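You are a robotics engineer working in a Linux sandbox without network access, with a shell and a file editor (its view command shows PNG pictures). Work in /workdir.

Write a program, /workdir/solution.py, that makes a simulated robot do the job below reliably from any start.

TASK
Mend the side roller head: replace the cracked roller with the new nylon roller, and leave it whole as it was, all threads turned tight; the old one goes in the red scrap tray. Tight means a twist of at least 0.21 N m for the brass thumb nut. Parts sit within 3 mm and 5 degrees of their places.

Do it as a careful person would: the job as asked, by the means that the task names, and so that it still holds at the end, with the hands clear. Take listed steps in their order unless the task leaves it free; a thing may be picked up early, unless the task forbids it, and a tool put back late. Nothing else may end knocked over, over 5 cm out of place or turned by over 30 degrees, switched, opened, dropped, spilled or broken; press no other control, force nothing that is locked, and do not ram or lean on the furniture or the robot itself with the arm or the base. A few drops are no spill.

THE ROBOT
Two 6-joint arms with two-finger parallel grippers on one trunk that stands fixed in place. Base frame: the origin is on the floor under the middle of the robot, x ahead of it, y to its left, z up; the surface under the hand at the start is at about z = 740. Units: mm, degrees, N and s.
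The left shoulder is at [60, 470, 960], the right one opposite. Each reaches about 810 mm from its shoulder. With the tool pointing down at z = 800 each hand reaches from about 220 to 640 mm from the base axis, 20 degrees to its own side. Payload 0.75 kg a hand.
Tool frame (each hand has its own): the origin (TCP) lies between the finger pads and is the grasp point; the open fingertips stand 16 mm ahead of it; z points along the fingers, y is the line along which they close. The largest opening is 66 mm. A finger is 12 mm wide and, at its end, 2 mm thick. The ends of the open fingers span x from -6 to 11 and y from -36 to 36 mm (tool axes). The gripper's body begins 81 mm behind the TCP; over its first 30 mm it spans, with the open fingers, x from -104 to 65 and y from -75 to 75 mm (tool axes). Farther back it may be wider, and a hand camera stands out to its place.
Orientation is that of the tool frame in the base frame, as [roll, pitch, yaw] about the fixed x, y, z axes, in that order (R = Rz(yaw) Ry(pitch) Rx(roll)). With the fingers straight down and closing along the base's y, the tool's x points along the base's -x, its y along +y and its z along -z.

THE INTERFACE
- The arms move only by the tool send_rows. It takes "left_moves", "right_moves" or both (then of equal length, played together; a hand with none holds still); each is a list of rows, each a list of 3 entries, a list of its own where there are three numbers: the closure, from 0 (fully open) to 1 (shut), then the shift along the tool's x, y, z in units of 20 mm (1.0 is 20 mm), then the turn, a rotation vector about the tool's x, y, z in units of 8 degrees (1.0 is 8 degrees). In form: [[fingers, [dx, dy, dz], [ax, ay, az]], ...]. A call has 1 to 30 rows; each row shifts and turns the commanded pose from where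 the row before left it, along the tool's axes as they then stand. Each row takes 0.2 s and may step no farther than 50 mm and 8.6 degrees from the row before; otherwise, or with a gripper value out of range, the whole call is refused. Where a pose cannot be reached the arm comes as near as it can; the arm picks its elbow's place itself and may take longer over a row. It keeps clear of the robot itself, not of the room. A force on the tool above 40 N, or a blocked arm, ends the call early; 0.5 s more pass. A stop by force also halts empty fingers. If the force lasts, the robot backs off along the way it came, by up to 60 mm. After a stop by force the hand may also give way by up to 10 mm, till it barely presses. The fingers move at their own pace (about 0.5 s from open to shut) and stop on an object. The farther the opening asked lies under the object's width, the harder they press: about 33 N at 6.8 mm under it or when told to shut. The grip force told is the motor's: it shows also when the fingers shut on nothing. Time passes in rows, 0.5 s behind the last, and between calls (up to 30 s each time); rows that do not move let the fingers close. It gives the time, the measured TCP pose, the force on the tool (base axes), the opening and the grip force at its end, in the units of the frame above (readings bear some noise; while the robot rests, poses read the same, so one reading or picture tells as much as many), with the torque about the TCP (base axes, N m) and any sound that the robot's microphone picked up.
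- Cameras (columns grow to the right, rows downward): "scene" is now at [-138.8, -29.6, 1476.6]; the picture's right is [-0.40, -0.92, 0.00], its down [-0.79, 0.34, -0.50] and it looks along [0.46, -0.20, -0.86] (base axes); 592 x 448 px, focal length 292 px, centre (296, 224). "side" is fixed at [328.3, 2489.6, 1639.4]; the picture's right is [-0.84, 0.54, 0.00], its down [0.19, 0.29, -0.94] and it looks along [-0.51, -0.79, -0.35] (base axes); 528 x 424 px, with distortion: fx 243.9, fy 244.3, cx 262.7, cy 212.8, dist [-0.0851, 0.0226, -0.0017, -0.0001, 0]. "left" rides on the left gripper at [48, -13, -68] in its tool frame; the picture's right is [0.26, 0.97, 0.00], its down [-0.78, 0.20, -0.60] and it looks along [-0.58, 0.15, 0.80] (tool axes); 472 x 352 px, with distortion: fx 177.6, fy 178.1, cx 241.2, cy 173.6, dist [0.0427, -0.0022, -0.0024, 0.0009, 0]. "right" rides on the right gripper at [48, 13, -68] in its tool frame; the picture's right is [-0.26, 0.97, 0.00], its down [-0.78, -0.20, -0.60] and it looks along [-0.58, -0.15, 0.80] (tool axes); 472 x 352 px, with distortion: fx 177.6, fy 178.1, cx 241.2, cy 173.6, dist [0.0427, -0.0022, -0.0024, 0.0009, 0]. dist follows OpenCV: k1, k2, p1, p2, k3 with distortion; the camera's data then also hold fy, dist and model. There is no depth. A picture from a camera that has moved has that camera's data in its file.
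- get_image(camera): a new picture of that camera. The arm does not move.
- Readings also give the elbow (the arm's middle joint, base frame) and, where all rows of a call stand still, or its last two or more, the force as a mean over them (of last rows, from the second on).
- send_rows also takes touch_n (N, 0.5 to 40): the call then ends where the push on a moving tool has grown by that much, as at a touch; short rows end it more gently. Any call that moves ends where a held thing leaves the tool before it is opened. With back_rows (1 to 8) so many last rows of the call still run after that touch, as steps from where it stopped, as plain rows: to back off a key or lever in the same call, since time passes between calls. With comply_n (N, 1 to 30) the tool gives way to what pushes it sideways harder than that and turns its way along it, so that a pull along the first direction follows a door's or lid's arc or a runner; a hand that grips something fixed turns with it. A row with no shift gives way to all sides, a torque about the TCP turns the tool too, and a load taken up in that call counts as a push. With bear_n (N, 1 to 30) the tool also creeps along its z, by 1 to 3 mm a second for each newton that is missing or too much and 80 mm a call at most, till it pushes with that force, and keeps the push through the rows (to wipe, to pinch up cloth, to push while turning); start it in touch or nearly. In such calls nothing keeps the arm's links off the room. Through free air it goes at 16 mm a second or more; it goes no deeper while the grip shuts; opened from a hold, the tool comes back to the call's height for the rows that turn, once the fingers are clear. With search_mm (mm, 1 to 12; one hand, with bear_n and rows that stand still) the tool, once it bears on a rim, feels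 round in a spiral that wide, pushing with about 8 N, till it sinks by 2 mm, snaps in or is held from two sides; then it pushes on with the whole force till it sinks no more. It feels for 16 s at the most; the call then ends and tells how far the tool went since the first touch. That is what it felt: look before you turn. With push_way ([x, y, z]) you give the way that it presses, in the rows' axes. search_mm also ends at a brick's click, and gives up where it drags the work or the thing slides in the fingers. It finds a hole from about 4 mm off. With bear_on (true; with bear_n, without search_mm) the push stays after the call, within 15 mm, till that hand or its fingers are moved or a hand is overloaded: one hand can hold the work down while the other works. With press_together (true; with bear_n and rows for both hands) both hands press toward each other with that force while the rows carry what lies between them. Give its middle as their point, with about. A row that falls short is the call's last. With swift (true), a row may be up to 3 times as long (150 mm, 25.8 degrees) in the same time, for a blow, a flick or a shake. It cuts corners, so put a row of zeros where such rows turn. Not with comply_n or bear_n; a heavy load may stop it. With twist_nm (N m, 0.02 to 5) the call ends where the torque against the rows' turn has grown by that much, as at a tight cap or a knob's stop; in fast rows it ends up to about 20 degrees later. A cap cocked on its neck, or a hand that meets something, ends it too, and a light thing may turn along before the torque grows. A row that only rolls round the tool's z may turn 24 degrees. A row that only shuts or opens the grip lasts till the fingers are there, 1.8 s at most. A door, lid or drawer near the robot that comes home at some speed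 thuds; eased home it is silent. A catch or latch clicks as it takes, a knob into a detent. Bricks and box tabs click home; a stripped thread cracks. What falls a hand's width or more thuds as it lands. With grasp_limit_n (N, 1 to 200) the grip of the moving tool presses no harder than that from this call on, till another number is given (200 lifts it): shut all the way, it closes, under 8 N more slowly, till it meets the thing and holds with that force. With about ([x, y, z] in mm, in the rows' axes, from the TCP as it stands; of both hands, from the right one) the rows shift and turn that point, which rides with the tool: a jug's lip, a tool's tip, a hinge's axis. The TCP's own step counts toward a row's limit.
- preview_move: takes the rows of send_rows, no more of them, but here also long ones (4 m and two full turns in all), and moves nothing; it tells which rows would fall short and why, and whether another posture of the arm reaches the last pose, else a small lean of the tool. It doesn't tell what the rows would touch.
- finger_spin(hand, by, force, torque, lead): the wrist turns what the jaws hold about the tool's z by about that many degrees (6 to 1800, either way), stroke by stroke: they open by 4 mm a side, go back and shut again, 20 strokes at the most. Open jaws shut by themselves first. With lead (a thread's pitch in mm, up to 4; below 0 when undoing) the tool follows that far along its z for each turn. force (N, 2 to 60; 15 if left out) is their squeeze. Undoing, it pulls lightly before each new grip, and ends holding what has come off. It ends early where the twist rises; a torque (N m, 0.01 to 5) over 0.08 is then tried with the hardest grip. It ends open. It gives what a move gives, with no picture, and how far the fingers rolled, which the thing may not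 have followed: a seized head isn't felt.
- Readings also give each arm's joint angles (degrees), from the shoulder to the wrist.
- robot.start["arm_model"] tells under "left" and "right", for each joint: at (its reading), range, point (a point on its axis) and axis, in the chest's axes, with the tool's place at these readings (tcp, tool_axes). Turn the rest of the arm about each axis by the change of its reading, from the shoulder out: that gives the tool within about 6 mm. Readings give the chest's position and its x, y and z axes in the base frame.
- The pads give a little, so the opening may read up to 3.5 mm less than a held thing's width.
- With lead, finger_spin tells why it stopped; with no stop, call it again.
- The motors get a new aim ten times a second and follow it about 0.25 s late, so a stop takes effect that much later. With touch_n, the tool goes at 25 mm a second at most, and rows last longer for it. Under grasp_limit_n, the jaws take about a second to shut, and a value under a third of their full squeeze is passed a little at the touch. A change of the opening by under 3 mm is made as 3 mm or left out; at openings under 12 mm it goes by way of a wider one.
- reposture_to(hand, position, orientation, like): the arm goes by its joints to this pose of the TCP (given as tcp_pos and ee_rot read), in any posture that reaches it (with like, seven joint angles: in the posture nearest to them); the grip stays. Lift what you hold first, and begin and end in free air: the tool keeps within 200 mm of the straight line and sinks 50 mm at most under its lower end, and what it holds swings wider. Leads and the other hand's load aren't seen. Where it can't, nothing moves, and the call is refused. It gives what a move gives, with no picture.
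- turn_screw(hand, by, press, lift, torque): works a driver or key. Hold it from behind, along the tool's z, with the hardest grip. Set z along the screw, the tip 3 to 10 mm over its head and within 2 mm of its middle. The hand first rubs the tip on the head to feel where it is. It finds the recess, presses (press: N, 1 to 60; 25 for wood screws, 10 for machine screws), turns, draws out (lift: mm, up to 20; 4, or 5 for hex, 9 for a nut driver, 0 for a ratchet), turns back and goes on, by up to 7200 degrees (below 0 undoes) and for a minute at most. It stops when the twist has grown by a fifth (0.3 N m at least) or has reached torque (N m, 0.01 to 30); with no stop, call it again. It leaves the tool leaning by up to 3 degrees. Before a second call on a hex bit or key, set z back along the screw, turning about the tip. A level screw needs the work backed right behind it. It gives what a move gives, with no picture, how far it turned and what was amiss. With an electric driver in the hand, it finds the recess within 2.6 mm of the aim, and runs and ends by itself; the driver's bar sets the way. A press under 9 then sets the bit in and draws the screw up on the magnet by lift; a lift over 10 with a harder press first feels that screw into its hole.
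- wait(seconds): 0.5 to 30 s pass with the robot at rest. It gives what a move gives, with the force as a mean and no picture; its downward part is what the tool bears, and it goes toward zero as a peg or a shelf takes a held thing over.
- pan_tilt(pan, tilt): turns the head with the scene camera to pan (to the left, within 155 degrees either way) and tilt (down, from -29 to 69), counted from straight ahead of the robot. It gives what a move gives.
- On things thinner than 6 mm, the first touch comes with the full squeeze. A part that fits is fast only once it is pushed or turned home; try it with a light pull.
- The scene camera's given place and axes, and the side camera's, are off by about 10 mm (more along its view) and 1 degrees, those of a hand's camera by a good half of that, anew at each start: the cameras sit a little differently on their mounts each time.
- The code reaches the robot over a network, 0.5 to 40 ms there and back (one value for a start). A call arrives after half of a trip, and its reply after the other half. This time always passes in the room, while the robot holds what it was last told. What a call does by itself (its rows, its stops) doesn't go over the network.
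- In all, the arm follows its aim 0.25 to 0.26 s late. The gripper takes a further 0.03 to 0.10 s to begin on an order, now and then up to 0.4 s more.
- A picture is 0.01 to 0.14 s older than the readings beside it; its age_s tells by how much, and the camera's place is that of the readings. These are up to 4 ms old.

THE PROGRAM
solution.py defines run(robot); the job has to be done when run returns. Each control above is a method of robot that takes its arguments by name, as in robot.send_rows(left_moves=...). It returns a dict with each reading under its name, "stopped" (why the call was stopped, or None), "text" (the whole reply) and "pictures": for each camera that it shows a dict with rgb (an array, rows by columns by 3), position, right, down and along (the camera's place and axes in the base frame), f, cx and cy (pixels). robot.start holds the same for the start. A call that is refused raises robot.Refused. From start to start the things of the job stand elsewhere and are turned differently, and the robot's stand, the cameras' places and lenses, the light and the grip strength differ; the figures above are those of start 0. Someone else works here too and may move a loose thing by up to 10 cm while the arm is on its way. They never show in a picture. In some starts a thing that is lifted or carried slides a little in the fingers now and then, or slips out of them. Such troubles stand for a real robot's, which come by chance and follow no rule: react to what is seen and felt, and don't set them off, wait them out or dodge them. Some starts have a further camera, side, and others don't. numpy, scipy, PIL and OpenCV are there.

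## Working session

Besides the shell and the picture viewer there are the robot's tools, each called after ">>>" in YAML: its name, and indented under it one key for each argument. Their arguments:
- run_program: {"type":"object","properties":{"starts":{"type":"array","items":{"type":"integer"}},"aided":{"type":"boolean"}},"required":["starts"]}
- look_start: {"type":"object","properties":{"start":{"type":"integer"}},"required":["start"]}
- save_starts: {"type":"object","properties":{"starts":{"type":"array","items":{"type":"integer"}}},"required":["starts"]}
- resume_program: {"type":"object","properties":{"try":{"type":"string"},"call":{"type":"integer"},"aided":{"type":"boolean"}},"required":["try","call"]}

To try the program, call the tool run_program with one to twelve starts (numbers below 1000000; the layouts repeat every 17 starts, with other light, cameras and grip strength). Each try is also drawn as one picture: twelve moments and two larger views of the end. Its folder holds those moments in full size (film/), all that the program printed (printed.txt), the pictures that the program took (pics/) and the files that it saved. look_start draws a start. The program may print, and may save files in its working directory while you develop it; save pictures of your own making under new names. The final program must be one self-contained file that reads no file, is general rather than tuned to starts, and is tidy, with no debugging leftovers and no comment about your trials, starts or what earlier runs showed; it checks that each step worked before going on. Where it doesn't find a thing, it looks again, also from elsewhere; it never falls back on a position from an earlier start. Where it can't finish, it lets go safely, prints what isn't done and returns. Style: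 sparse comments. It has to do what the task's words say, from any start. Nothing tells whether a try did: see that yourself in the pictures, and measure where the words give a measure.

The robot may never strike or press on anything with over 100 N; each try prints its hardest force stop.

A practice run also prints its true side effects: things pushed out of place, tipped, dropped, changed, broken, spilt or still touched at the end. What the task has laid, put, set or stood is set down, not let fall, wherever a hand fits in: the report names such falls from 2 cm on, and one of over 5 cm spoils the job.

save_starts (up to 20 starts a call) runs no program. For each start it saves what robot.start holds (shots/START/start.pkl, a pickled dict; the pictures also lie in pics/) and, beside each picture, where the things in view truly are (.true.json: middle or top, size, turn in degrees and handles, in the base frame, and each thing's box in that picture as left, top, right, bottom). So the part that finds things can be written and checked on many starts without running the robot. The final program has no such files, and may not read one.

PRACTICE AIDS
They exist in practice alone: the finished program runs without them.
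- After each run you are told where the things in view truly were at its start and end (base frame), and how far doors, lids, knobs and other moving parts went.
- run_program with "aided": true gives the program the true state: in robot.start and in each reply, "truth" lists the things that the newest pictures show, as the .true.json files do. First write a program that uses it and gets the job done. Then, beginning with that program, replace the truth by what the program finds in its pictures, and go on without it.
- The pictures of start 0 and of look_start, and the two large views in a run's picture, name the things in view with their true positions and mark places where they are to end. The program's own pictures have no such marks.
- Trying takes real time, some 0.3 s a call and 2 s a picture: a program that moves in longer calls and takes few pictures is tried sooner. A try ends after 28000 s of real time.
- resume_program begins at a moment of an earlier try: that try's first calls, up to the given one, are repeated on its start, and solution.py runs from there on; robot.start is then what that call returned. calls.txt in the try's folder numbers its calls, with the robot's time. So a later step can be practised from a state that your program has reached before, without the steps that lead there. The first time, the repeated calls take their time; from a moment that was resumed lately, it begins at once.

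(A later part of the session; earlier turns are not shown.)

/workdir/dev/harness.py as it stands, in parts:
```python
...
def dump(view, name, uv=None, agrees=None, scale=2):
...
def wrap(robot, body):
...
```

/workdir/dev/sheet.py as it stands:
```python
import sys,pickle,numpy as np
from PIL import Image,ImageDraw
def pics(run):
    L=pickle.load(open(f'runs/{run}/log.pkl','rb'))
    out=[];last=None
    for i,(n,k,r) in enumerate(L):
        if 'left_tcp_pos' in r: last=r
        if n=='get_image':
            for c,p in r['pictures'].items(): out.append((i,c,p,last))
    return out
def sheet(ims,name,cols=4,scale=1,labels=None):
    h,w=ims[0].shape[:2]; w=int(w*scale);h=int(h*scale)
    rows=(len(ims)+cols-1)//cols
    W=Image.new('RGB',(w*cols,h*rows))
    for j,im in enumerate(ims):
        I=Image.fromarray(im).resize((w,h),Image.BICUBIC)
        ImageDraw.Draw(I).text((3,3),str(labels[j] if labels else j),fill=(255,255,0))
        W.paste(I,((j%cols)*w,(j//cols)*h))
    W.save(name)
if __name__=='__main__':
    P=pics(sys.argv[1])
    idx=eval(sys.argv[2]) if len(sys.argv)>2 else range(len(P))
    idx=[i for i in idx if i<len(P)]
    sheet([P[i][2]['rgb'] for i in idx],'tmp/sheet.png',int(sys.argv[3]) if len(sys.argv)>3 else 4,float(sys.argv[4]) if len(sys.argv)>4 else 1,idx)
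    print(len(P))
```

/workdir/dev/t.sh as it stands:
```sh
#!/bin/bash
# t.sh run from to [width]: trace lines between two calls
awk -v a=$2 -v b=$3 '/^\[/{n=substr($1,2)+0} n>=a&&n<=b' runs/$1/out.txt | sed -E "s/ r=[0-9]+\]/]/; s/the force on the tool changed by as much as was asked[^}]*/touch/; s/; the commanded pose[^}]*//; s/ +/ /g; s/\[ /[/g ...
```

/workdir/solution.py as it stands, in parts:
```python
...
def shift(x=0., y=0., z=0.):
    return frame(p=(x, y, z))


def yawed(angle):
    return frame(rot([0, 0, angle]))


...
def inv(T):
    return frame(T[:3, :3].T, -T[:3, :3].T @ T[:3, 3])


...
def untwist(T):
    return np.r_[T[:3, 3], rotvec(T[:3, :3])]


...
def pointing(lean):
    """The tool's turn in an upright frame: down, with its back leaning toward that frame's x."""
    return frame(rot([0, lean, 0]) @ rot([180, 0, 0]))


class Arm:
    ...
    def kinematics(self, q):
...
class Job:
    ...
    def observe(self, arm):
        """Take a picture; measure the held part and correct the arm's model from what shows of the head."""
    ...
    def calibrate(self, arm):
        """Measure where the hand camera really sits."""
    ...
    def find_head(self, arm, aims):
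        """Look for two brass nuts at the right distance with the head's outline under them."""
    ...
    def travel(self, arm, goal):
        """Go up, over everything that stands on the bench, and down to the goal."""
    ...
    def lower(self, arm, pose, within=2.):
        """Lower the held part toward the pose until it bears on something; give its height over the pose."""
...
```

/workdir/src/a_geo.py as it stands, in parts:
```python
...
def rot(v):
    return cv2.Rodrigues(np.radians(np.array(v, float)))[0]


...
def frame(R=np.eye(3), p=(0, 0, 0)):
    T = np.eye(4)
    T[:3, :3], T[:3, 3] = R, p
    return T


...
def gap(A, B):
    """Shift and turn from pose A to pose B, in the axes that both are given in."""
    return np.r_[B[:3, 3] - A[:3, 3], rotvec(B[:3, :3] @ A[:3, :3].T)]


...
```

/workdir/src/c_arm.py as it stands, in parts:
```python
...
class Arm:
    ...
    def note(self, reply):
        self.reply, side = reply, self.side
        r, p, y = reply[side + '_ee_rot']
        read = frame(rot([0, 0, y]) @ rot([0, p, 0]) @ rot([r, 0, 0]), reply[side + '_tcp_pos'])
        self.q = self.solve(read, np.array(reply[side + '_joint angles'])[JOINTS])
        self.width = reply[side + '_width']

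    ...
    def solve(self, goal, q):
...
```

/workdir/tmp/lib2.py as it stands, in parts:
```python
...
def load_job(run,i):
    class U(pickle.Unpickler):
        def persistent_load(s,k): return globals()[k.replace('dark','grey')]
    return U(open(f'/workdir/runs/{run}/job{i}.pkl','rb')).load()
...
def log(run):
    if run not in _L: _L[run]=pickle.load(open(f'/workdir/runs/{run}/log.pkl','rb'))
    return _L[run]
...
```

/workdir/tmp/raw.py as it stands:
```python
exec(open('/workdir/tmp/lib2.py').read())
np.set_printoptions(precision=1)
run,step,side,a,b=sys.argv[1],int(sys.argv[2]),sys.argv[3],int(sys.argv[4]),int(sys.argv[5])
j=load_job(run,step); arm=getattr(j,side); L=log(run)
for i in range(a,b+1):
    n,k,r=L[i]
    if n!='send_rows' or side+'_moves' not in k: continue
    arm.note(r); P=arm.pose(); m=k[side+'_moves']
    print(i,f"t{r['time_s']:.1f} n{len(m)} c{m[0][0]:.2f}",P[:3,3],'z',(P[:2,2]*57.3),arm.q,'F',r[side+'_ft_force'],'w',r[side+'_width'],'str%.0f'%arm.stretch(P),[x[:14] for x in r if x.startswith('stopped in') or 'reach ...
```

```bash
cd /workdir; cat > tmp/cmd.py <<'E'
exec(open('/workdir/tmp/lib2.py').read())
np.set_printoptions(precision=1)
def read(r,side):
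    a,p,y=r[side+'_ee_rot']; return frame(rot([0,0,y])@rot([0,p,0])@rot([a,0,0]),r[side+'_tcp_pos'])
def track(run,side,step=3):
    j=load_job(run,step); arm=getattr(j,side); L=log(run); C=read(L[0][2],side); arm.note(L[0][2])
    for i,(n,k,r) in enumerate(L):
        if n!='send_rows' or side+'_moves' not in k: continue
        m=k[side+'_moves']; st=[r[x] for x in r if x.startswith('stopped in')]
        for c,d,a in m: C=C@frame(rot(np.array(a)*8),np.array(d)*20)
        arm.note(r); M=read(r,side)
        if st: C=M
        dq=arm.solve(C,arm.q)-arm.q
        yield i,len(m),m[0][0],gap(M,C),dq,r[side+'_ft_force'],bool(st)
if __name__=='__main__':
    run,side,a,b=sys.argv[1],sys.argv[2],int(sys.argv[3]),int(sys.argv[4])
    for i,n,c,g,dq,F,st in track(run,side):
        if a<=i<=b: print(i,f'n{n} c{c:.2f}','cmd-meas',g[:3],'dq',dq,'F',F,'STOP'*st)
E
python tmp/cmd.py 021_start7 left 1 62; python tmp/cmd.py 021_start1 left 76 100
```

```text
1 n11 c0.00 cmd-meas [-1.1  0.3  2.9] dq [ 0.4 -0.6  0.1 -0.7  0.1  0.4] F [3.0, -1.7, 1.1] 
2 n2 c0.73 cmd-meas [-0.8  0.1  3.3] dq [ 0.4 -0.6  0.  -0.7  0.   0.6] F [2.3, -1.0, -0.5] 
4 n2 c0.00 cmd-meas [-0.7  0.   3.3] dq [ 0.4 -0.6  0.  -0.7  0.   0.6] F [2.2, -2.1, 0.7] 
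6 n5 c0.00 cmd-meas [-1.1  3.2  1. ] dq [-0.  -0.  -0.2 -0.6  1.   0.5] F [2.0, -1.7, 0.0] 
19 n15 c0.00 cmd-meas [-0.2 -2.8 -1.7] dq [ 0.3  0.5 -0.5 -0.2  0.1 -0.3] F [-3.4, 2.6, -0.9] 
21 n3 c0.00 cmd-meas [-0.5 -4.  -2.1] dq [ 0.4  0.6 -0.6 -0.4 -0.1 -0.1] F [-2.7, 4.0, -0.8] 
23 n9 c0.00 cmd-meas [-1.2  2.3  4.8] dq [ 0.2 -0.7 -0.  -0.7  0.6  0.6] F [3.5, -3.3, 0.0] 
25 n9 c0.00 cmd-meas [-0.1 -1.9 -1.7] dq [ 0.2  0.5 -0.7 -0.2  0.2 -0. ] F [-3.8, 4.4, -0.4] 
26 n2 c0.26 cmd-meas [ 1.1 -0.6 -1.9] dq [ 0.1  0.4 -0.4 -0.6 -0.   0.3] F [-4.7, 5.2, -0.7] 
28 n3 c0.26 cmd-meas [-1.6  0.9 -8. ] dq [ 0.2  0.2  1.  -0.5 -0.8 -0. ] F [0.5, -0.9, 0.7] 
30 n1 c0.26 cmd-meas [-0.3 -0.4 -3.1] dq [ 0.1  0.2  0.2 -0.3 -0.3 -0.1] F [-4.0, 4.8, 0.1] 
31 n2 c0.26 cmd-meas [-0.5  0.9 -5.6] dq [ 0.1  0.1  0.9 -0.6 -0.9  0.3] F [0.7, -0.9, 1.4] 
32 n2 c0.26 cmd-meas [-1.2  1.7 -8.1] dq [ 0.1 -0.1  1.7 -0.6 -1.5  0.6] F [0.8, 0.6, 1.1] 
33 n2 c0.26 cmd-meas [ 0.1  0.4 -0.3] dq [ 0.  -0.   0.1 -0.2 -0.1 -0.1] F [2.4, -2.1, 0.9] 
34 n8 c0.36 cmd-meas [ 1.9  1.7 -1.7] dq [-0.2  0.2 -0.  -0.2 -0.1 -0.4] F [-4.9, 4.3, -0.6] 
35 n14 c0.73 cmd-meas [ 0.7  1.  -3.5] dq [ 0.1  0.3  0.1 -0.7 -0.1  0.1] F [-4.8, 6.8, 0.7] 
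36 n13 c0.36 cmd-meas [ 0.6  1.  -1.9] dq [-0.  -0.1  0.6 -0.2 -0.5 -0.3] F [-5.5, 4.6, -0.5] 
37 n14 c0.73 cmd-meas [-0.1  0.3 -3.9] dq [ 0.1 -0.3  1.4 -0.7 -1.2  0.2] F [-7.3, 7.9, 2.0] 
38 n14 c0.36 cmd-meas [ 0.6  1.8 -1.9] dq [-0.1 -0.1  0.4 -0.1 -0.2 -0.2] F [-5.2, 5.1, 0.7] 
39 n14 c0.73 cmd-meas [-1.9  1.2 -3.4] dq [ 0.2  0.4 -0.1 -0.5  0.6  0.3] F [-0.5, 3.3, -1.3] 
40 n13 c0.36 cmd-meas [ 0.5  1.1 -2.5] dq [-0.  -0.   0.5 -0.2 -0.4 -0.2] F [-5.6, 5.3, -0.2] 
41 n14 c0.73 cmd-meas [ 1.6  0.5 -1.9] dq [ 0.1 -0.3  1.2 -1.1 -1.2  0.3] F [-7.9, 9.5, 0.8] 
42 n14 c0.36 cmd-meas [ 1.7  1.8 -3.5] dq [-0.2 -0.   0.7 -0.1 -0.7 -0.5] F [-6.2, 5.2, -0.5] 
43 n14 c0.73 cmd-meas [-1.6  0.8 -4.5] dq [ 0.2  0.   0.8 -0.5 -0.3  0.3] F [-4.2, 5.4, 0.7] 
44 n14 c0.36 cmd-meas [ 1.6  2.9 -2.4] dq [-0.3  0.   0.4  0.  -0.1 -0.5] F [-5.4, 4.3, 0.5] 
45 n14 c0.73 cmd-meas [ 0.   2.6 -1.8] dq [ 0.  -0.2  0.8 -0.6 -0.2 -0.1] F [-1.4, 3.5, 0.4] 
46 n14 c0.36 cmd-meas [ 1.1  1.8 -2.7] dq [-0.2 -0.2  0.8  0.  -0.6 -0.4] F [-2.4, 1.8, -0.1] 
47 n14 c0.73 cmd-meas [ 2.4  0.6 -2.7] dq [ 0.1 -0.   0.9 -1.1 -1.1  0.4] F [-6.6, 8.7, 1.1] 
48 n14 c0.36 cmd-meas [ 2.3  3.  -2.7] dq [-0.3 -0.1  0.7 -0.2 -0.6 -0.5] F [-6.2, 5.0, 0.1] 
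49 n14 c0.73 cmd-meas [-0.7  1.8 -4.4] dq [ 0.2 -0.2  1.3 -0.9 -0.6  0.6] F [-3.1, 4.0, -0.5] 
50 n13 c0.36 cmd-meas [ 1.3  2.  -3.1] dq [-0.2 -0.4  1.4  0.1 -1.1 -0.6] F [-5.6, 4.8, -0.2] 
51 n14 c0.73 cmd-meas [ 0.6  1.4 -2.9] dq [ 0.1 -0.   0.7 -1.  -0.5  0.3] F [-6.4, 7.5, 0.3] 
52 n14 c0.36 cmd-meas [ 1.3  1.9 -2.3] dq [-0.2 -0.   0.5 -0.1 -0.4 -0.4] F [-5.3, 4.1, 0.0] 
53 n14 c0.73 cmd-meas [ 0.5  1.1 -2. ] dq [ 0.1 -0.6  1.6 -0.8 -1.2  0.3] F [-5.0, 6.2, 0.7] 
54 n14 c0.36 cmd-meas [ 0.5  2.  -3. ] dq [-0.2 -0.2  1.   0.  -0.7 -0.6] F [-6.1, 4.8, -0.4] 
55 n14 c0.73 cmd-meas [-0.8  1.4 -5. ] dq [ 0.2 -0.2  1.6 -0.9 -1.   0.6] F [-5.0, 6.9, 0.9] 
56 n13 c0.36 cmd-meas [ 2.4  2.6 -3.2] dq [-0.3 -0.3  1.3  0.1 -1.2 -0.9] F [-5.8, 5.1, -0.6] 
57 n14 c0.73 cmd-meas [ 1.3  2.2 -2.7] dq [ 0.1 -0.2  1.1 -1.1 -0.8  0.7] F [-2.8, 4.3, -1.0] 
58 n13 c0.36 cmd-meas [ 1.5  1.7 -2.6] dq [-0.2  0.1  0.3 -0.1 -0.4 -0.2] F [-6.2, 5.1, -0.4] 
59 n14 c0.73 cmd-meas [ 1.4  1.  -2.6] dq [ 0.1 -0.2  1.1 -0.9 -1.   0.4] F [-5.8, 7.2, 0.1] 
60 n14 c0.36 cmd-meas [ 1.7  2.4 -2.9] dq [-0.2 -0.8  2.1 -0.2 -1.7 -0.5] F [-4.9, 4.8, -0.4] 
61 n14 c0.73 cmd-meas [ -1.6   2.8 -11.5] dq [ 0.1 -0.1  2.5 -0.8 -1.6  0.8] F [-5.0, 6.9, 6.2] 
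62 n14 c0.36 cmd-meas [ 1.3  1.8 -2.7] dq [-0.2 -0.5  1.5  0.1 -1.3 -0.8] F [-5.7, 3.7, -0.6] 
76 n24 c0.24 cmd-meas [ 2.4  0.3 14.5] dq [-0.1 -0.8 -1.2 -0.2  0.9  0.1] F [-0.5, -0.1, -2.2] 
77 n2 c0.26 cmd-meas [ 2.2  0.5 14. ] dq [-0.1 -0.8 -1.2 -0.2  0.9  0.1] F [0.0, 0.7, -1.9] 
79 n4 c0.26 cmd-meas [ 2.3  0.6 -3.3] dq [-0.2  0.4 -0.2 -0.  -0.2  0.2] F [-5.2, 5.0, -0.4] 
81 n2 c0.26 cmd-meas [ 0.3  2.9 -7.2] dq [-0.2  1.2 -0.9  0.   1.1  0.5] F [0.7, -0.9, 1.7] 
82 n2 c0.26 cmd-meas [ 0.8  2.1 -4.2] dq [-0.2  1.  -1.3 -0.1  1.2  0.3] F [-4.4, 5.2, -0.4] 
83 n2 c0.26 cmd-meas [ 0.5  2.5 -8.1] dq [-0.2  0.9 -0.3 -0.   0.3  0.1] F [-0.2, 0.0, 1.3] 
84 n2 c0.26 cmd-meas [ 0.4  2.7 -6.6] dq [-0.2  0.8 -0.4 -0.   0.6  0.4] F [0.6, -0.7, 1.0] 
85 n2 c0.26 cmd-meas [ 0.1  3.1 -8.8] dq [-0.2  0.8  0.1 -0.   0.1  0.5] F [0.6, -1.4, 1.3] 
86 n2 c0.26 cmd-meas [ 0.1  2.9 -7.7] dq [-0.2  0.7  0.1 -0.1  0.1  0.4] F [-0.8, 1.0, 0.6] 
87 n8 c0.36 cmd-meas [ 0.5  2.5 -3.1] dq [-0.2  0.4 -0.2 -0.1  0.5 -0.1] F [-1.7, 1.1, 2.9] 
88 n1 c0.36 cmd-meas [ 1.2  1.3 -1.2] dq [-0.1  0.6 -1.  -0.2  0.9  0.1] F [-4.2, 4.7, -0.6] 
89 n15 c0.73 cmd-meas [ 1.7  1.5 -1.2] dq [-0.1  0.4 -0.6 -0.2  0.5  1. ] F [-1.3, 0.8, -0.7] 
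90 n15 c0.36 cmd-meas [ 0.4  2.1 -3.6] dq [-0.1  0.3  0.2 -0.   0.1  0.2] F [-0.1, -0.9, 1.0] 
91 n15 c0.73 cmd-meas [ 0.8  3.1 -2.4] dq [-0.2  0.2  0.1 -0.1  0.4  0.9] F [0.5, -0.9, -0.2] 
92 n15 c0.36 cmd-meas [ 1.1  1.8 -0.3] dq [-0.1  0.3 -0.5 -0.2  0.6 -0.3] F [1.4, -0.6, -0.5] 
93 n15 c0.73 cmd-meas [1.3 1.9 0.7] dq [-0.2  0.1 -0.3 -0.1  0.5  0.6] F [-3.5, 5.2, -3.7] 
94 n15 c0.36 cmd-meas [ 0.7  2.6 -1.3] dq [-0.2  0.   0.1 -0.1  0.3 -0.3] F [0.9, -1.1, -0.1] 
95 n15 c0.73 cmd-meas [ 0.8  2.5 -0. ] dq [-0.2  0.1 -0.3 -0.1  0.7  0.6] F [1.9, -3.0, 0.3] 
96 n15 c0.36 cmd-meas [0.7 1.7 0.2] dq [-0.1  0.1 -0.2 -0.   0.4 -0.5] F [4.6, -3.8, 0.2] 
97 n15 c0.73 cmd-meas [0.8 1.9 1.4] dq [-0.2  0.  -0.3 -0.   0.6  0.5] F [0.8, -0.8, -2.5] 
98 n15 c0.36 cmd-meas [ 0.2  2.3 -0.6] dq [-0.1 -0.1  0.3 -0.   0.2 -0.5] F [3.0, -4.6, 0.9] 
99 n15 c0.73 cmd-meas [0.4 2.5 0.5] dq [-0.1 -0.1  0.1 -0.1  0.4  0.7] F [2.5, -4.2, 0.9] 
100 n15 c0.36 cmd-meas [1.7 1.  2.2] dq [-0.1  0.  -0.4 -0.2  0.4 -0.3] F [-1.6, 1.9, -0.8] 
```

```bash
cd /workdir; dev/t.sh 021_start6 86 168 170 | grep -v "observe\|stroke"; python tmp/raw.py 021_start6 3 right 102 118 | cut -c1-150; echo; dev/t.sh 021_start5 110 124 190;  echo; dev/t.sh 021_start6 308 314 220; dev/t.sh 021_start1 306 313 220; grep -h "let_go R" runs/021_start1/out.txt runs/021_start6/out.txt | cut -c1-60 | grep -- -30
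```

```text
[90 t=143] glide [0. -85. 128.] -> True tcp[0.3 -85.7 128.4] w49.0 F[0.7, 1.1, 1.3] tw0.00
[90 t=143] reach_for R right thumb nut [0. -85. 128.] 121.00 -> None tcp[0.3 -85.7 128.4] w49.0 F[0.7, 1.1, 1.3] tw0.00
[140 t=280] unscrew R right thumb nut RAISED Failed the right thumb nut does not come off
[140 t=280] FAILED TRY: the right thumb nut does not come off
[143 t=284] regain -> None
[154 t=293] glide [0. -85. 135.] -> True tcp[-0.7 -85.9 134.4] w49.9 F[-1.0, 0.0, 1.1] tw0.00
[154 t=293] reach_for R right thumb nut [0. -85. 135.] 128.00 -> None tcp[-0.7 -85.9 134.4] w49.9 F[-1.0, 0.0, 1.1] tw0.00
[162 t=308] draw_off R right thumb nut -> None tcp[-1.9 -86.5 151.2] w29.1 load[-2.8 -87.3 131.8] tilt[-0.6 0.2] F[0.3, -0.3, -2.9] tw0.01
[162 t=308] unscrew R right thumb nut -> None tcp[-1.9 -86.5 151.2] w29.1 load[-2.8 -87.3 131.8] tilt[-0.6 0.2] F[0.3, -0.3, -2.9] tw0.01
[166 t=315] NOTE {'stopped in row 6 (right hand)': "touch} 
[166 t=315] lower R [-130. -120. 0.] 4 -> 0.61 tcp[-130.3 -120.1 20.1] w29.1 load[-130.2 -121.2 0.6] tilt[-0.2 0.1] F[0.7, -0.5, 0.3] tw0.03
[167 t=316] let_go R [-130.2 -121.2 0.6] -> None tcp[-131.3 -120.9 20.1] w49.0 F[-1.1, 0.2, -0.3] tw0.01
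[168 t=317] set_down R [-130. -120. 0.] -> True tcp[-133.1 -122.9 62.8] w49.0 F[0.9, 0.1, -3.1] tw-0.01
[168 t=317] ===== checkpoint 4 call 168
[168 t=317] ===== take off the tie bar
102 t182.1 n15 c0.73 [  0.4 -84.8 134. ] z [-0.1 -0. ] [  39.7   34.5   75.1   -2.    69.7 -158.8] F [1.7, 1.7, 0.2] w 28.2 str515 []
103 t185.8 n15 c0.36 [  0.1 -83.9 135.6] z [-0.1  0.2] [ 39.7  34.4  75.1  -1.7  69.8 160.4] F [1.3, 1.9, -1.3] w 42.2 str515 []
104 t189.5 n15 c0.73 [  0.7 -84.6 137.1] z [0.1 0.1] [  39.7   34.2   75.    -1.9   69.9 -158.6] F [4.0, 2.8, -4.2] w 28.8 str515 []
105 t193.2 n15 c0.36 [  0.1 -84.4 138. ] z [-0.1  0.2] [ 39.7  34.1  75.   -1.7  70.1 160.1] F [2.4, 1.6, -0.5] w 41.9 str515 []
106 t196.9 n15 c0.73 [  1.1 -84.8 138.8] z [0.1 0.2] [  39.6   34.1   74.9   -1.8   70.1 -159.1] F [0.9, 1.2, -0.1] w 28.5 str516 []
107 t200.8 n15 c0.36 [  0.9 -84.6 139.3] z [0.1 0.2] [ 39.7  34.   74.9  -1.9  70.2 160.8] F [0.9, 0.8, -0.2] w 42.5 str516 []
108 t201.5 n1 c0.36 [ -0.  -83.4 139.4] z [0.3 0. ] [ 39.9  34.   74.9  -2.1  70.1 161.3] F [0.9, 0.6, -0.4] w 42.5 str516 []
109 t203.8 n8 c0.73 [ -0.7 -85.4 139.4] z [-0.1 -0.3] [39.8 34.  74.9 -2.1 70.7  2.2] F [0.4, -0.8, 8.2] w 28.2 str515 []
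110 t205.1 n4 c0.73 [ -1.5 -85.8 140.2] z [-0.3 -0.4] [39.8 34.  74.8 -2.1 71.1  1.9] F [3.6, 2.1, -3.3] w 28.2 str516 []
111 t206.2 n3 c0.73 [ -1.2 -85.3 139.2] z [ 0.  -0.2] [39.8 33.9 75.2 -2.1 70.5  1.8] F [0.5, 0.2, 7.1] w 28.2 str515 []
112 t209.4 n8 c0.36 [ -0.9 -84.4 139. ] z [ 0.1 -0.1] [ 39.9  33.9  75.1  -2.1  70.2 160.7] F [-1.2, -1.1, 0.4] w 42.2 str515 []
113 t210.1 n1 c0.36 [ -1.2 -84.1 138.4] z [ 0. -0.] [ 39.9  34.   75.2  -2.   70.2 161.6] F [-2.1, 0.0, 0.1] w 42.2 str515 []
114 t213.8 n15 c0.73 [ -0.1 -84.6 138.4] z [-0.1 -0.1] [  39.8   34.2   74.8   -2.    70.4 -157.7] F [-1.8, -1.8, 5.2] w 28.8 str516 []
115 t217.9 n15 c0.36 [ -0.3 -83.9 135.5] z [-0.1 -0.1] [ 39.8  34.5  74.9  -2.   70.2 160.6] F [1.2, -0.3, 0.7] w 41.9 str516 []
116 t220.2 n8 c0.73 [ -0.4 -85.1 135.3] z [-0.3 -0.3] [39.8 34.5 74.9 -2.  70.4  1.7] F [-1.7, -2.6, 5.8] w 28.2 str516 []
117 t221.6 n4 c0.73 [ -1.2 -85.4 137.6] z [-0.7 -0.6] [39.8 34.5 74.4 -2.  71.4  1.4] F [1.0, 0.3, -3.7] w 28.2 str517 []
118 t222.7 n3 c0.73 [ -0.6 -84.8 135.7] z [-0.3 -0.3] [39.8 34.5 74.8 -2.  70.5  1.3] F [-0.1, 0.1, 0.4] w 28.2 str516 []

[112 t=230] stroke R right thumb nut 160 -160 -> False tcp[-1.2 -85. 133.7] w28.5 F[-3.1, -1.9, 0.0] tw-0.01
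[114 t=236] stroke R right thumb nut 160 0 -> False tcp[-0.3 -85.1 134.1] w28.6 F[-1.4, -1.4, 0.2] tw-0.02
[116 t=238] NOTE {'stopped in row 3 (right hand)': 'the held thing left the tool} 
[116 t=238] draw_off R right thumb nut RAISED Failed the right thumb nut has slipped out of the fingers
[116 t=238] unscrew R right thumb nut RAISED Failed the right thumb nut has slipped out of the fingers
[116 t=238] FAILED TRY: the right thumb nut has slipped out of the fingers
[121 t=243] observe R -> view head q0.76 n1187 x[0.8 -1.2 0.5 -0.1 -0.2 -0.1]
[121 t=243] height_on_post R view right thumb nut -> 7.76 part q0.96 n99 x[0. -0.1 1.8 -0. 0.1 -0.] | part q0.34 n99 x[-0.1 0.1 0.3 -0. -0.2 -0.] | part q0.33 n99 x[-0. -0.1 0.5 0. 0. 0.]
[121 t=243] regain -> None
[124 t=246] observe R -> view head q0.84 n877 x[-0.3 0. 0.2 -0. 0.1 0.]

[309 t=514] observe R -> view head q0.81 n72 x[0. 0. -0. 0. 0. -0.]
[309 t=514] spot R view tie bar 250 -> True [-129.3 -300. 1.1] part q0.73 n305 x[0.1 1.1 1.1 0.5 0.3 0.4]
[309 t=514] plan_pick R tie bar 0 -> ([-129.3 -300. 1.1] 0) tcp[-160.4 -306.6 160.5] w65.1 F[2.4, 1.0, -0.5] tw0.00
[312 t=519] observe R -> view head q0.76 n368 x[0.1 0.4 0.2 -0.1 -0.1 0.]
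[312 t=519] spot R view tie bar 0 -> False [-129.3 -300. 1.1] part q0.00 n162 x[-0.2 -3.7 -0.2 0. -0.1 2.2]
[314 t=523] observe R -> view(free) 
[314 t=523] spot R view(free) tie bar 250 -> True [-180.7 -220.7 0.7] part q0.98 n251 x[0.6 0.4 0.7 2.2 0. -0.7] | part q0.85 n216 x[-1.3 1.2 0.3 2.2 -0.1 -0.7] | part q0.70 n180 x[0.6 -1. 0.3 1.1 0. -0.7]
[314 t=523] plan_pick R tie bar 0 RAISED Failed the tie bar lies where the right hand cannot take it
[314 t=523] FAILED TRY: the tie bar lies where the right hand cannot take it
[306 t=506] observe R -> view head q0.75 n953 x[0.6 -0.9 0.7 -0. -0.2 -0.]
[306 t=506] height_on_post R view steel roller -> 0.14 part q0.81 n171 x[-0.3 -0.4 0.1 -0.2 0.2 0.] | part q0.81 n171 x[-0.5 -0.5 -5.6 -0.2 0.2 0.] | part q0.26 n177 x[0. -0.1 0.1 0.1 -0.1 0.]
[306 t=506] ===== checkpoint 9 call 306
[306 t=506] ===== refit the tie bar
[308 t=509] observe R -> view(free) 
[308 t=509] spot R view(free) tie bar 250 -> True [-130.8 -300. 1.6] part q0.84 n305 x[0.6 0.8 1.6 -0. -0.1 0.2]
[308 t=509] plan_pick R tie bar 0 -> ([-130.8 -300. 1.6] 0) tcp[-158.3 -308.6 158.5] w65.1 F[2.9, 1.1, -0.1] tw0.03
[311 t=514] observe R -> view head q0.83 n441 x[-0.1 0.9 2.2 0.2 -0.1 0.1]
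[311 t=514] spot R view tie bar 0 -> False [-130.8 -300. 1.6] part q0.00 n230 x[-1.4 7.9 0.8 -0.1 0. -1.7]
[313 t=517] observe R -> view(free) 
[313 t=517] spot R view(free) tie bar 250 -> True [-78.2 -346.2 2.2] part q0.80 n290 x[-0.1 1.4 2.2 0.1 -0.1 -0.1] | part q0.60 n210 x[-1.6 1.7 2.9 0.3 0.2 -0.4] | part q0.58 n263 x[-4.5 2.4 1.5 0.3 0.2 0.1]
[313 t=517] plan_pick R tie bar 0 RAISED Failed the tie bar lies where the right hand cannot take it
[313 t=517] FAILED TRY: the tie bar lies where the right hand cannot take it
```

```bash
cd /workdir; python - <<'E'
import cv2,numpy as np
a=[cv2.resize(cv2.imread(f'runs/{r}/v{n}.jpg'),None,fx=.62,fy=.62,interpolation=cv2.INTER_AREA) for r,n in (('021_start6',309),('021_start6',312),('021_start6',314),('021_start1',308),('021_start1',311),('021_start1',313))]
cv2.imwrite('tmp/sheet.png',np.vstack([np.hstack(a[:3]),np.hstack(a[3:])]))
E
cat src/*.py dev/harness.py > solution.py; cat >> solution.py <<'E'
def body(robot):
    job=Job(robot); arm=job.right
    job.calibrate(arm)
    job.find_head(arm,[(470,-80),(470,-200),(450,50)])
    B=inv(arm.head)
    for yaw in (180,-90,0):
        job.travel(arm,B@shift(300,-250,900)@yawed(yaw+8*(yaw==0)*-1)@pointing(0))
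        for z in (760,800,840):
            for x in range(300,140,-10):
                T=arm.kinematics(arm.q)[0]; G=frame(T[:3,:3],[x,-250,z]); d=untwist(inv(T)@G)
                r=robot.preview_move(right_moves=[[0,(d[:3]/20).tolist(),[0,0,0]]])
                if x==300 and z==760 and yaw==180: print(r['text'][:300])
                if 'short' in r['text'] and 'none' not in r['text'].lower()[:60]: print(yaw,z,x,r['text'][:260].replace('\n',' ')); break
    for x,z in ((330,1000),(330,850),(240,1000)):
        job.travel(arm,B@shift(x,-200,z)@yawed(180)@pointing(-15)); v=job.observe(arm); print(x,z,v.anchored,arm.head@inv(v.T))
        pickle.dump((v.rgb,arm.head@inv(v.T),v.focal,v.centre,v.lens),open(f'p{x}_{z}.pkl','wb')); dump(v,f'v{ROBOT.n:03d}')
def run(robot): wrap(robot,body)
E
```

```text
(no output)
```

View /workdir/tmp/sheet.png

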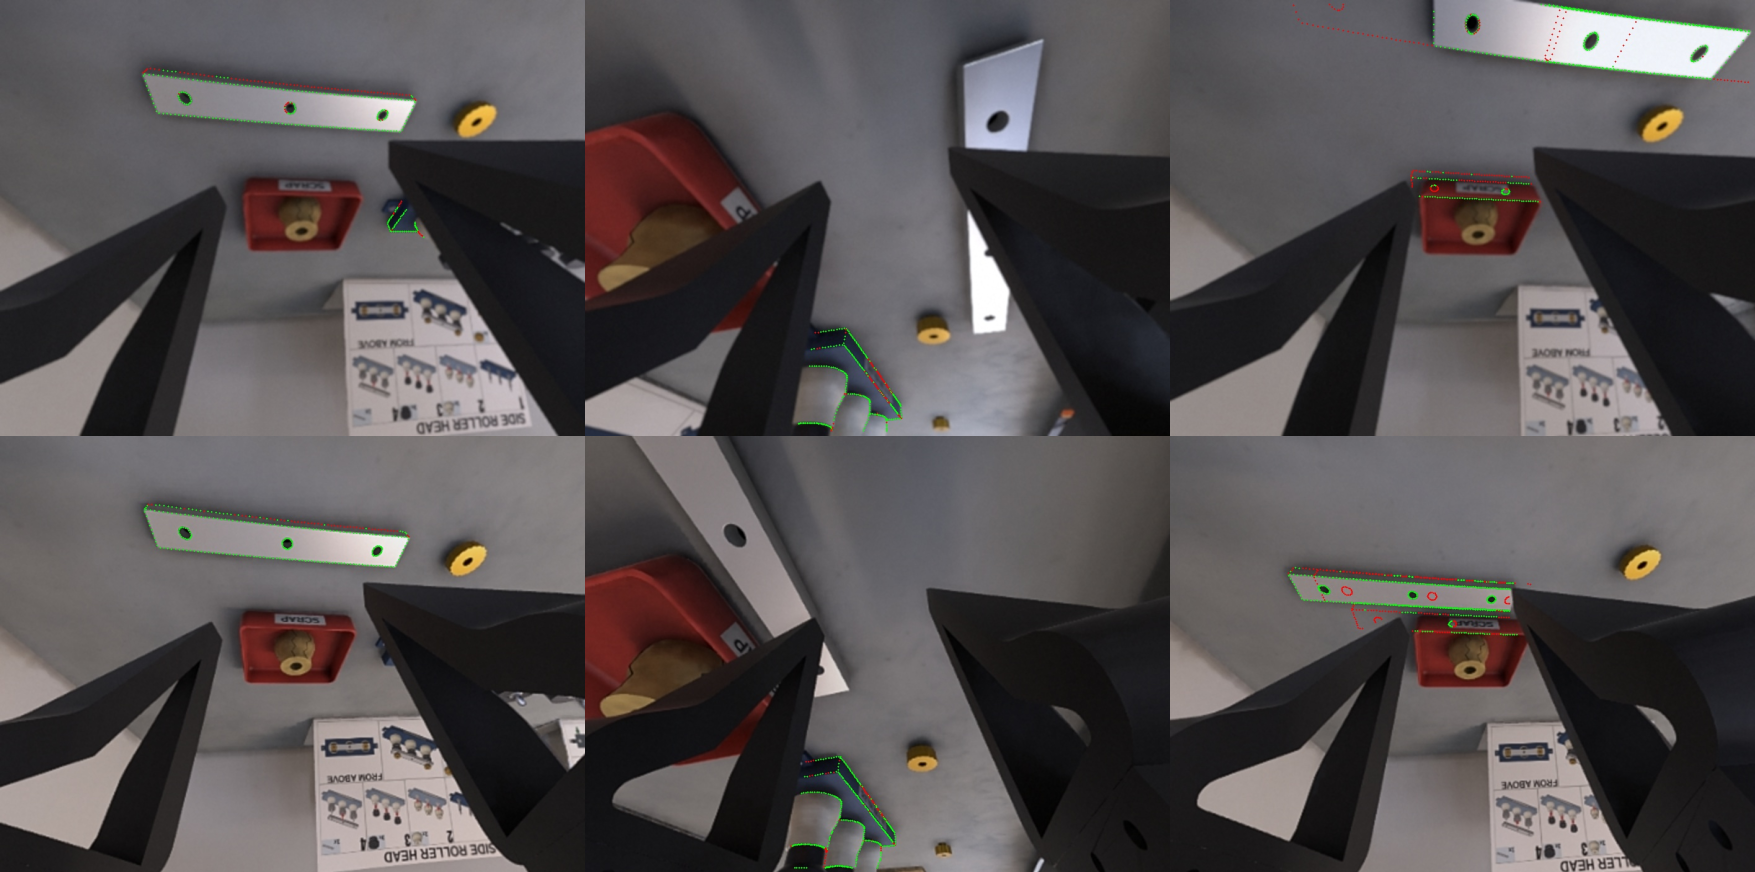

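>>> run_program:
  starts: [6]
  aided: true

```text
start 6: the program ran to its end; ended at 27 s after 116 calls; force stops 0; side effects: none; picture: runs/022_start6/film.png
truly, at the start (base frame, mm): nylon roller middle [450.0, 15.0, 784.0], turned -90.0 degrees; steel roller middle [450.0, 15.0, 818.0], turned -90.0 degrees; nylon roller middle [617.0, 103.0, 760.0], turned 130.0 degrees; steel roller middle [450.0, -70.0, 818.0], turned -90.0 degrees; nylon roller middle [450.0, -155.0, 784.0], turned -90.0 degrees; steel roller middle [450.0, -155.0, 818.0], turned -90.0 degrees; tie bar middle [450.0, -70.0, 839.0], turned -90.0 degrees; brass thumb nut middle [450.0, 15.0, 853.0], turned -90.0 degrees; brass thumb nut middle [450.0, -155.0, 853.0], turned -90.0 degrees; cracked roller middle [450.0, -70.0, 784.0], turned -90.0 degrees; former scrap top [465.0, -345.0, 744.0], turned -90.0 degrees; red scrap tray middle [465.0, -345.0, 755.0], turned -90.0 degrees; hose spigot middle [433.0, 336.0, 765.0], turned -90.0 degrees; drain plug middle [443.0, 408.0, 765.0], turned -90.0 degrees; vent cap middle [573.0, 336.0, 757.0], turned 90.0 degrees
truly, at the end (base frame, mm): nylon roller middle [450.0, 15.0, 784.0], turned -90.0 degrees; steel roller middle [450.0, 15.0, 818.0], turned -90.0 degrees; nylon roller middle [617.0, 103.0, 760.0], turned 130.0 degrees; steel roller middle [450.0, -70.0, 818.0], turned -90.0 degrees; nylon roller middle [450.0, -155.0, 784.0], turned -90.0 degrees; steel roller middle [450.0, -155.0, 818.0], turned -90.0 degrees; tie bar middle [450.0, -70.0, 839.0], turned -90.0 degrees; brass thumb nut middle [450.0, 15.0, 853.0], turned -90.0 degrees; brass thumb nut middle [450.0, -155.0, 853.0], turned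 -90.0 degrees; cracked roller middle [450.0, -70.0, 784.0], turned -90.0 degrees; former scrap top [465.0, -345.0, 744.0], turned -90.0 degrees; red scrap tray middle [465.0, -345.0, 755.0], turned -90.0 degrees; hose spigot middle [433.0, 336.0, 765.0], turned -90.0 degrees; drain plug middle [443.0, 408.0, 765.0], turned -90.0 degrees; vent cap middle [573.0, 336.0, 757.0], turned 90.0 degrees
```

```bash
cd /workdir && ls && wc -l src/*.py && cat mk.sh && ls runs 2>/dev/null | tail -30
```

```text
dev
mk.sh
pics
runs
shots
solution.py
src
start0
tmp
  207 src/a_geo.py
  236 src/b_see.py
  214 src/c_arm.py
  662 src/d_job.py
 1319 total
#!/bin/bash
# mk.sh [from_run step call0 [until]]
cd /workdir; cat src/*.py dev/harness.py dev/trace.py > solution.py
echo "FROM,STEP,CALL0,UNTIL='$1',${2:-0},${3:-0},${4:-12}" >> solution.py
python -m pyflakes solution.py 2>/dev/null | head; python -c "import ast;ast.parse(open('solution.py').read())"
003_start14
003_start8
004_start0
005_start0
006_start0
007_start0
008_start0
009_start0
010_start0
011_start0
012_start0
013_start0
014_start0
015_start2
015_start5
015_start6
015_start9
016_start5
016_start6
017_start5
018_start0
019_start0
020_start0
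021_start1
021_start2
021_start5
021_start6
021_start7
021_start9
022_start6
```

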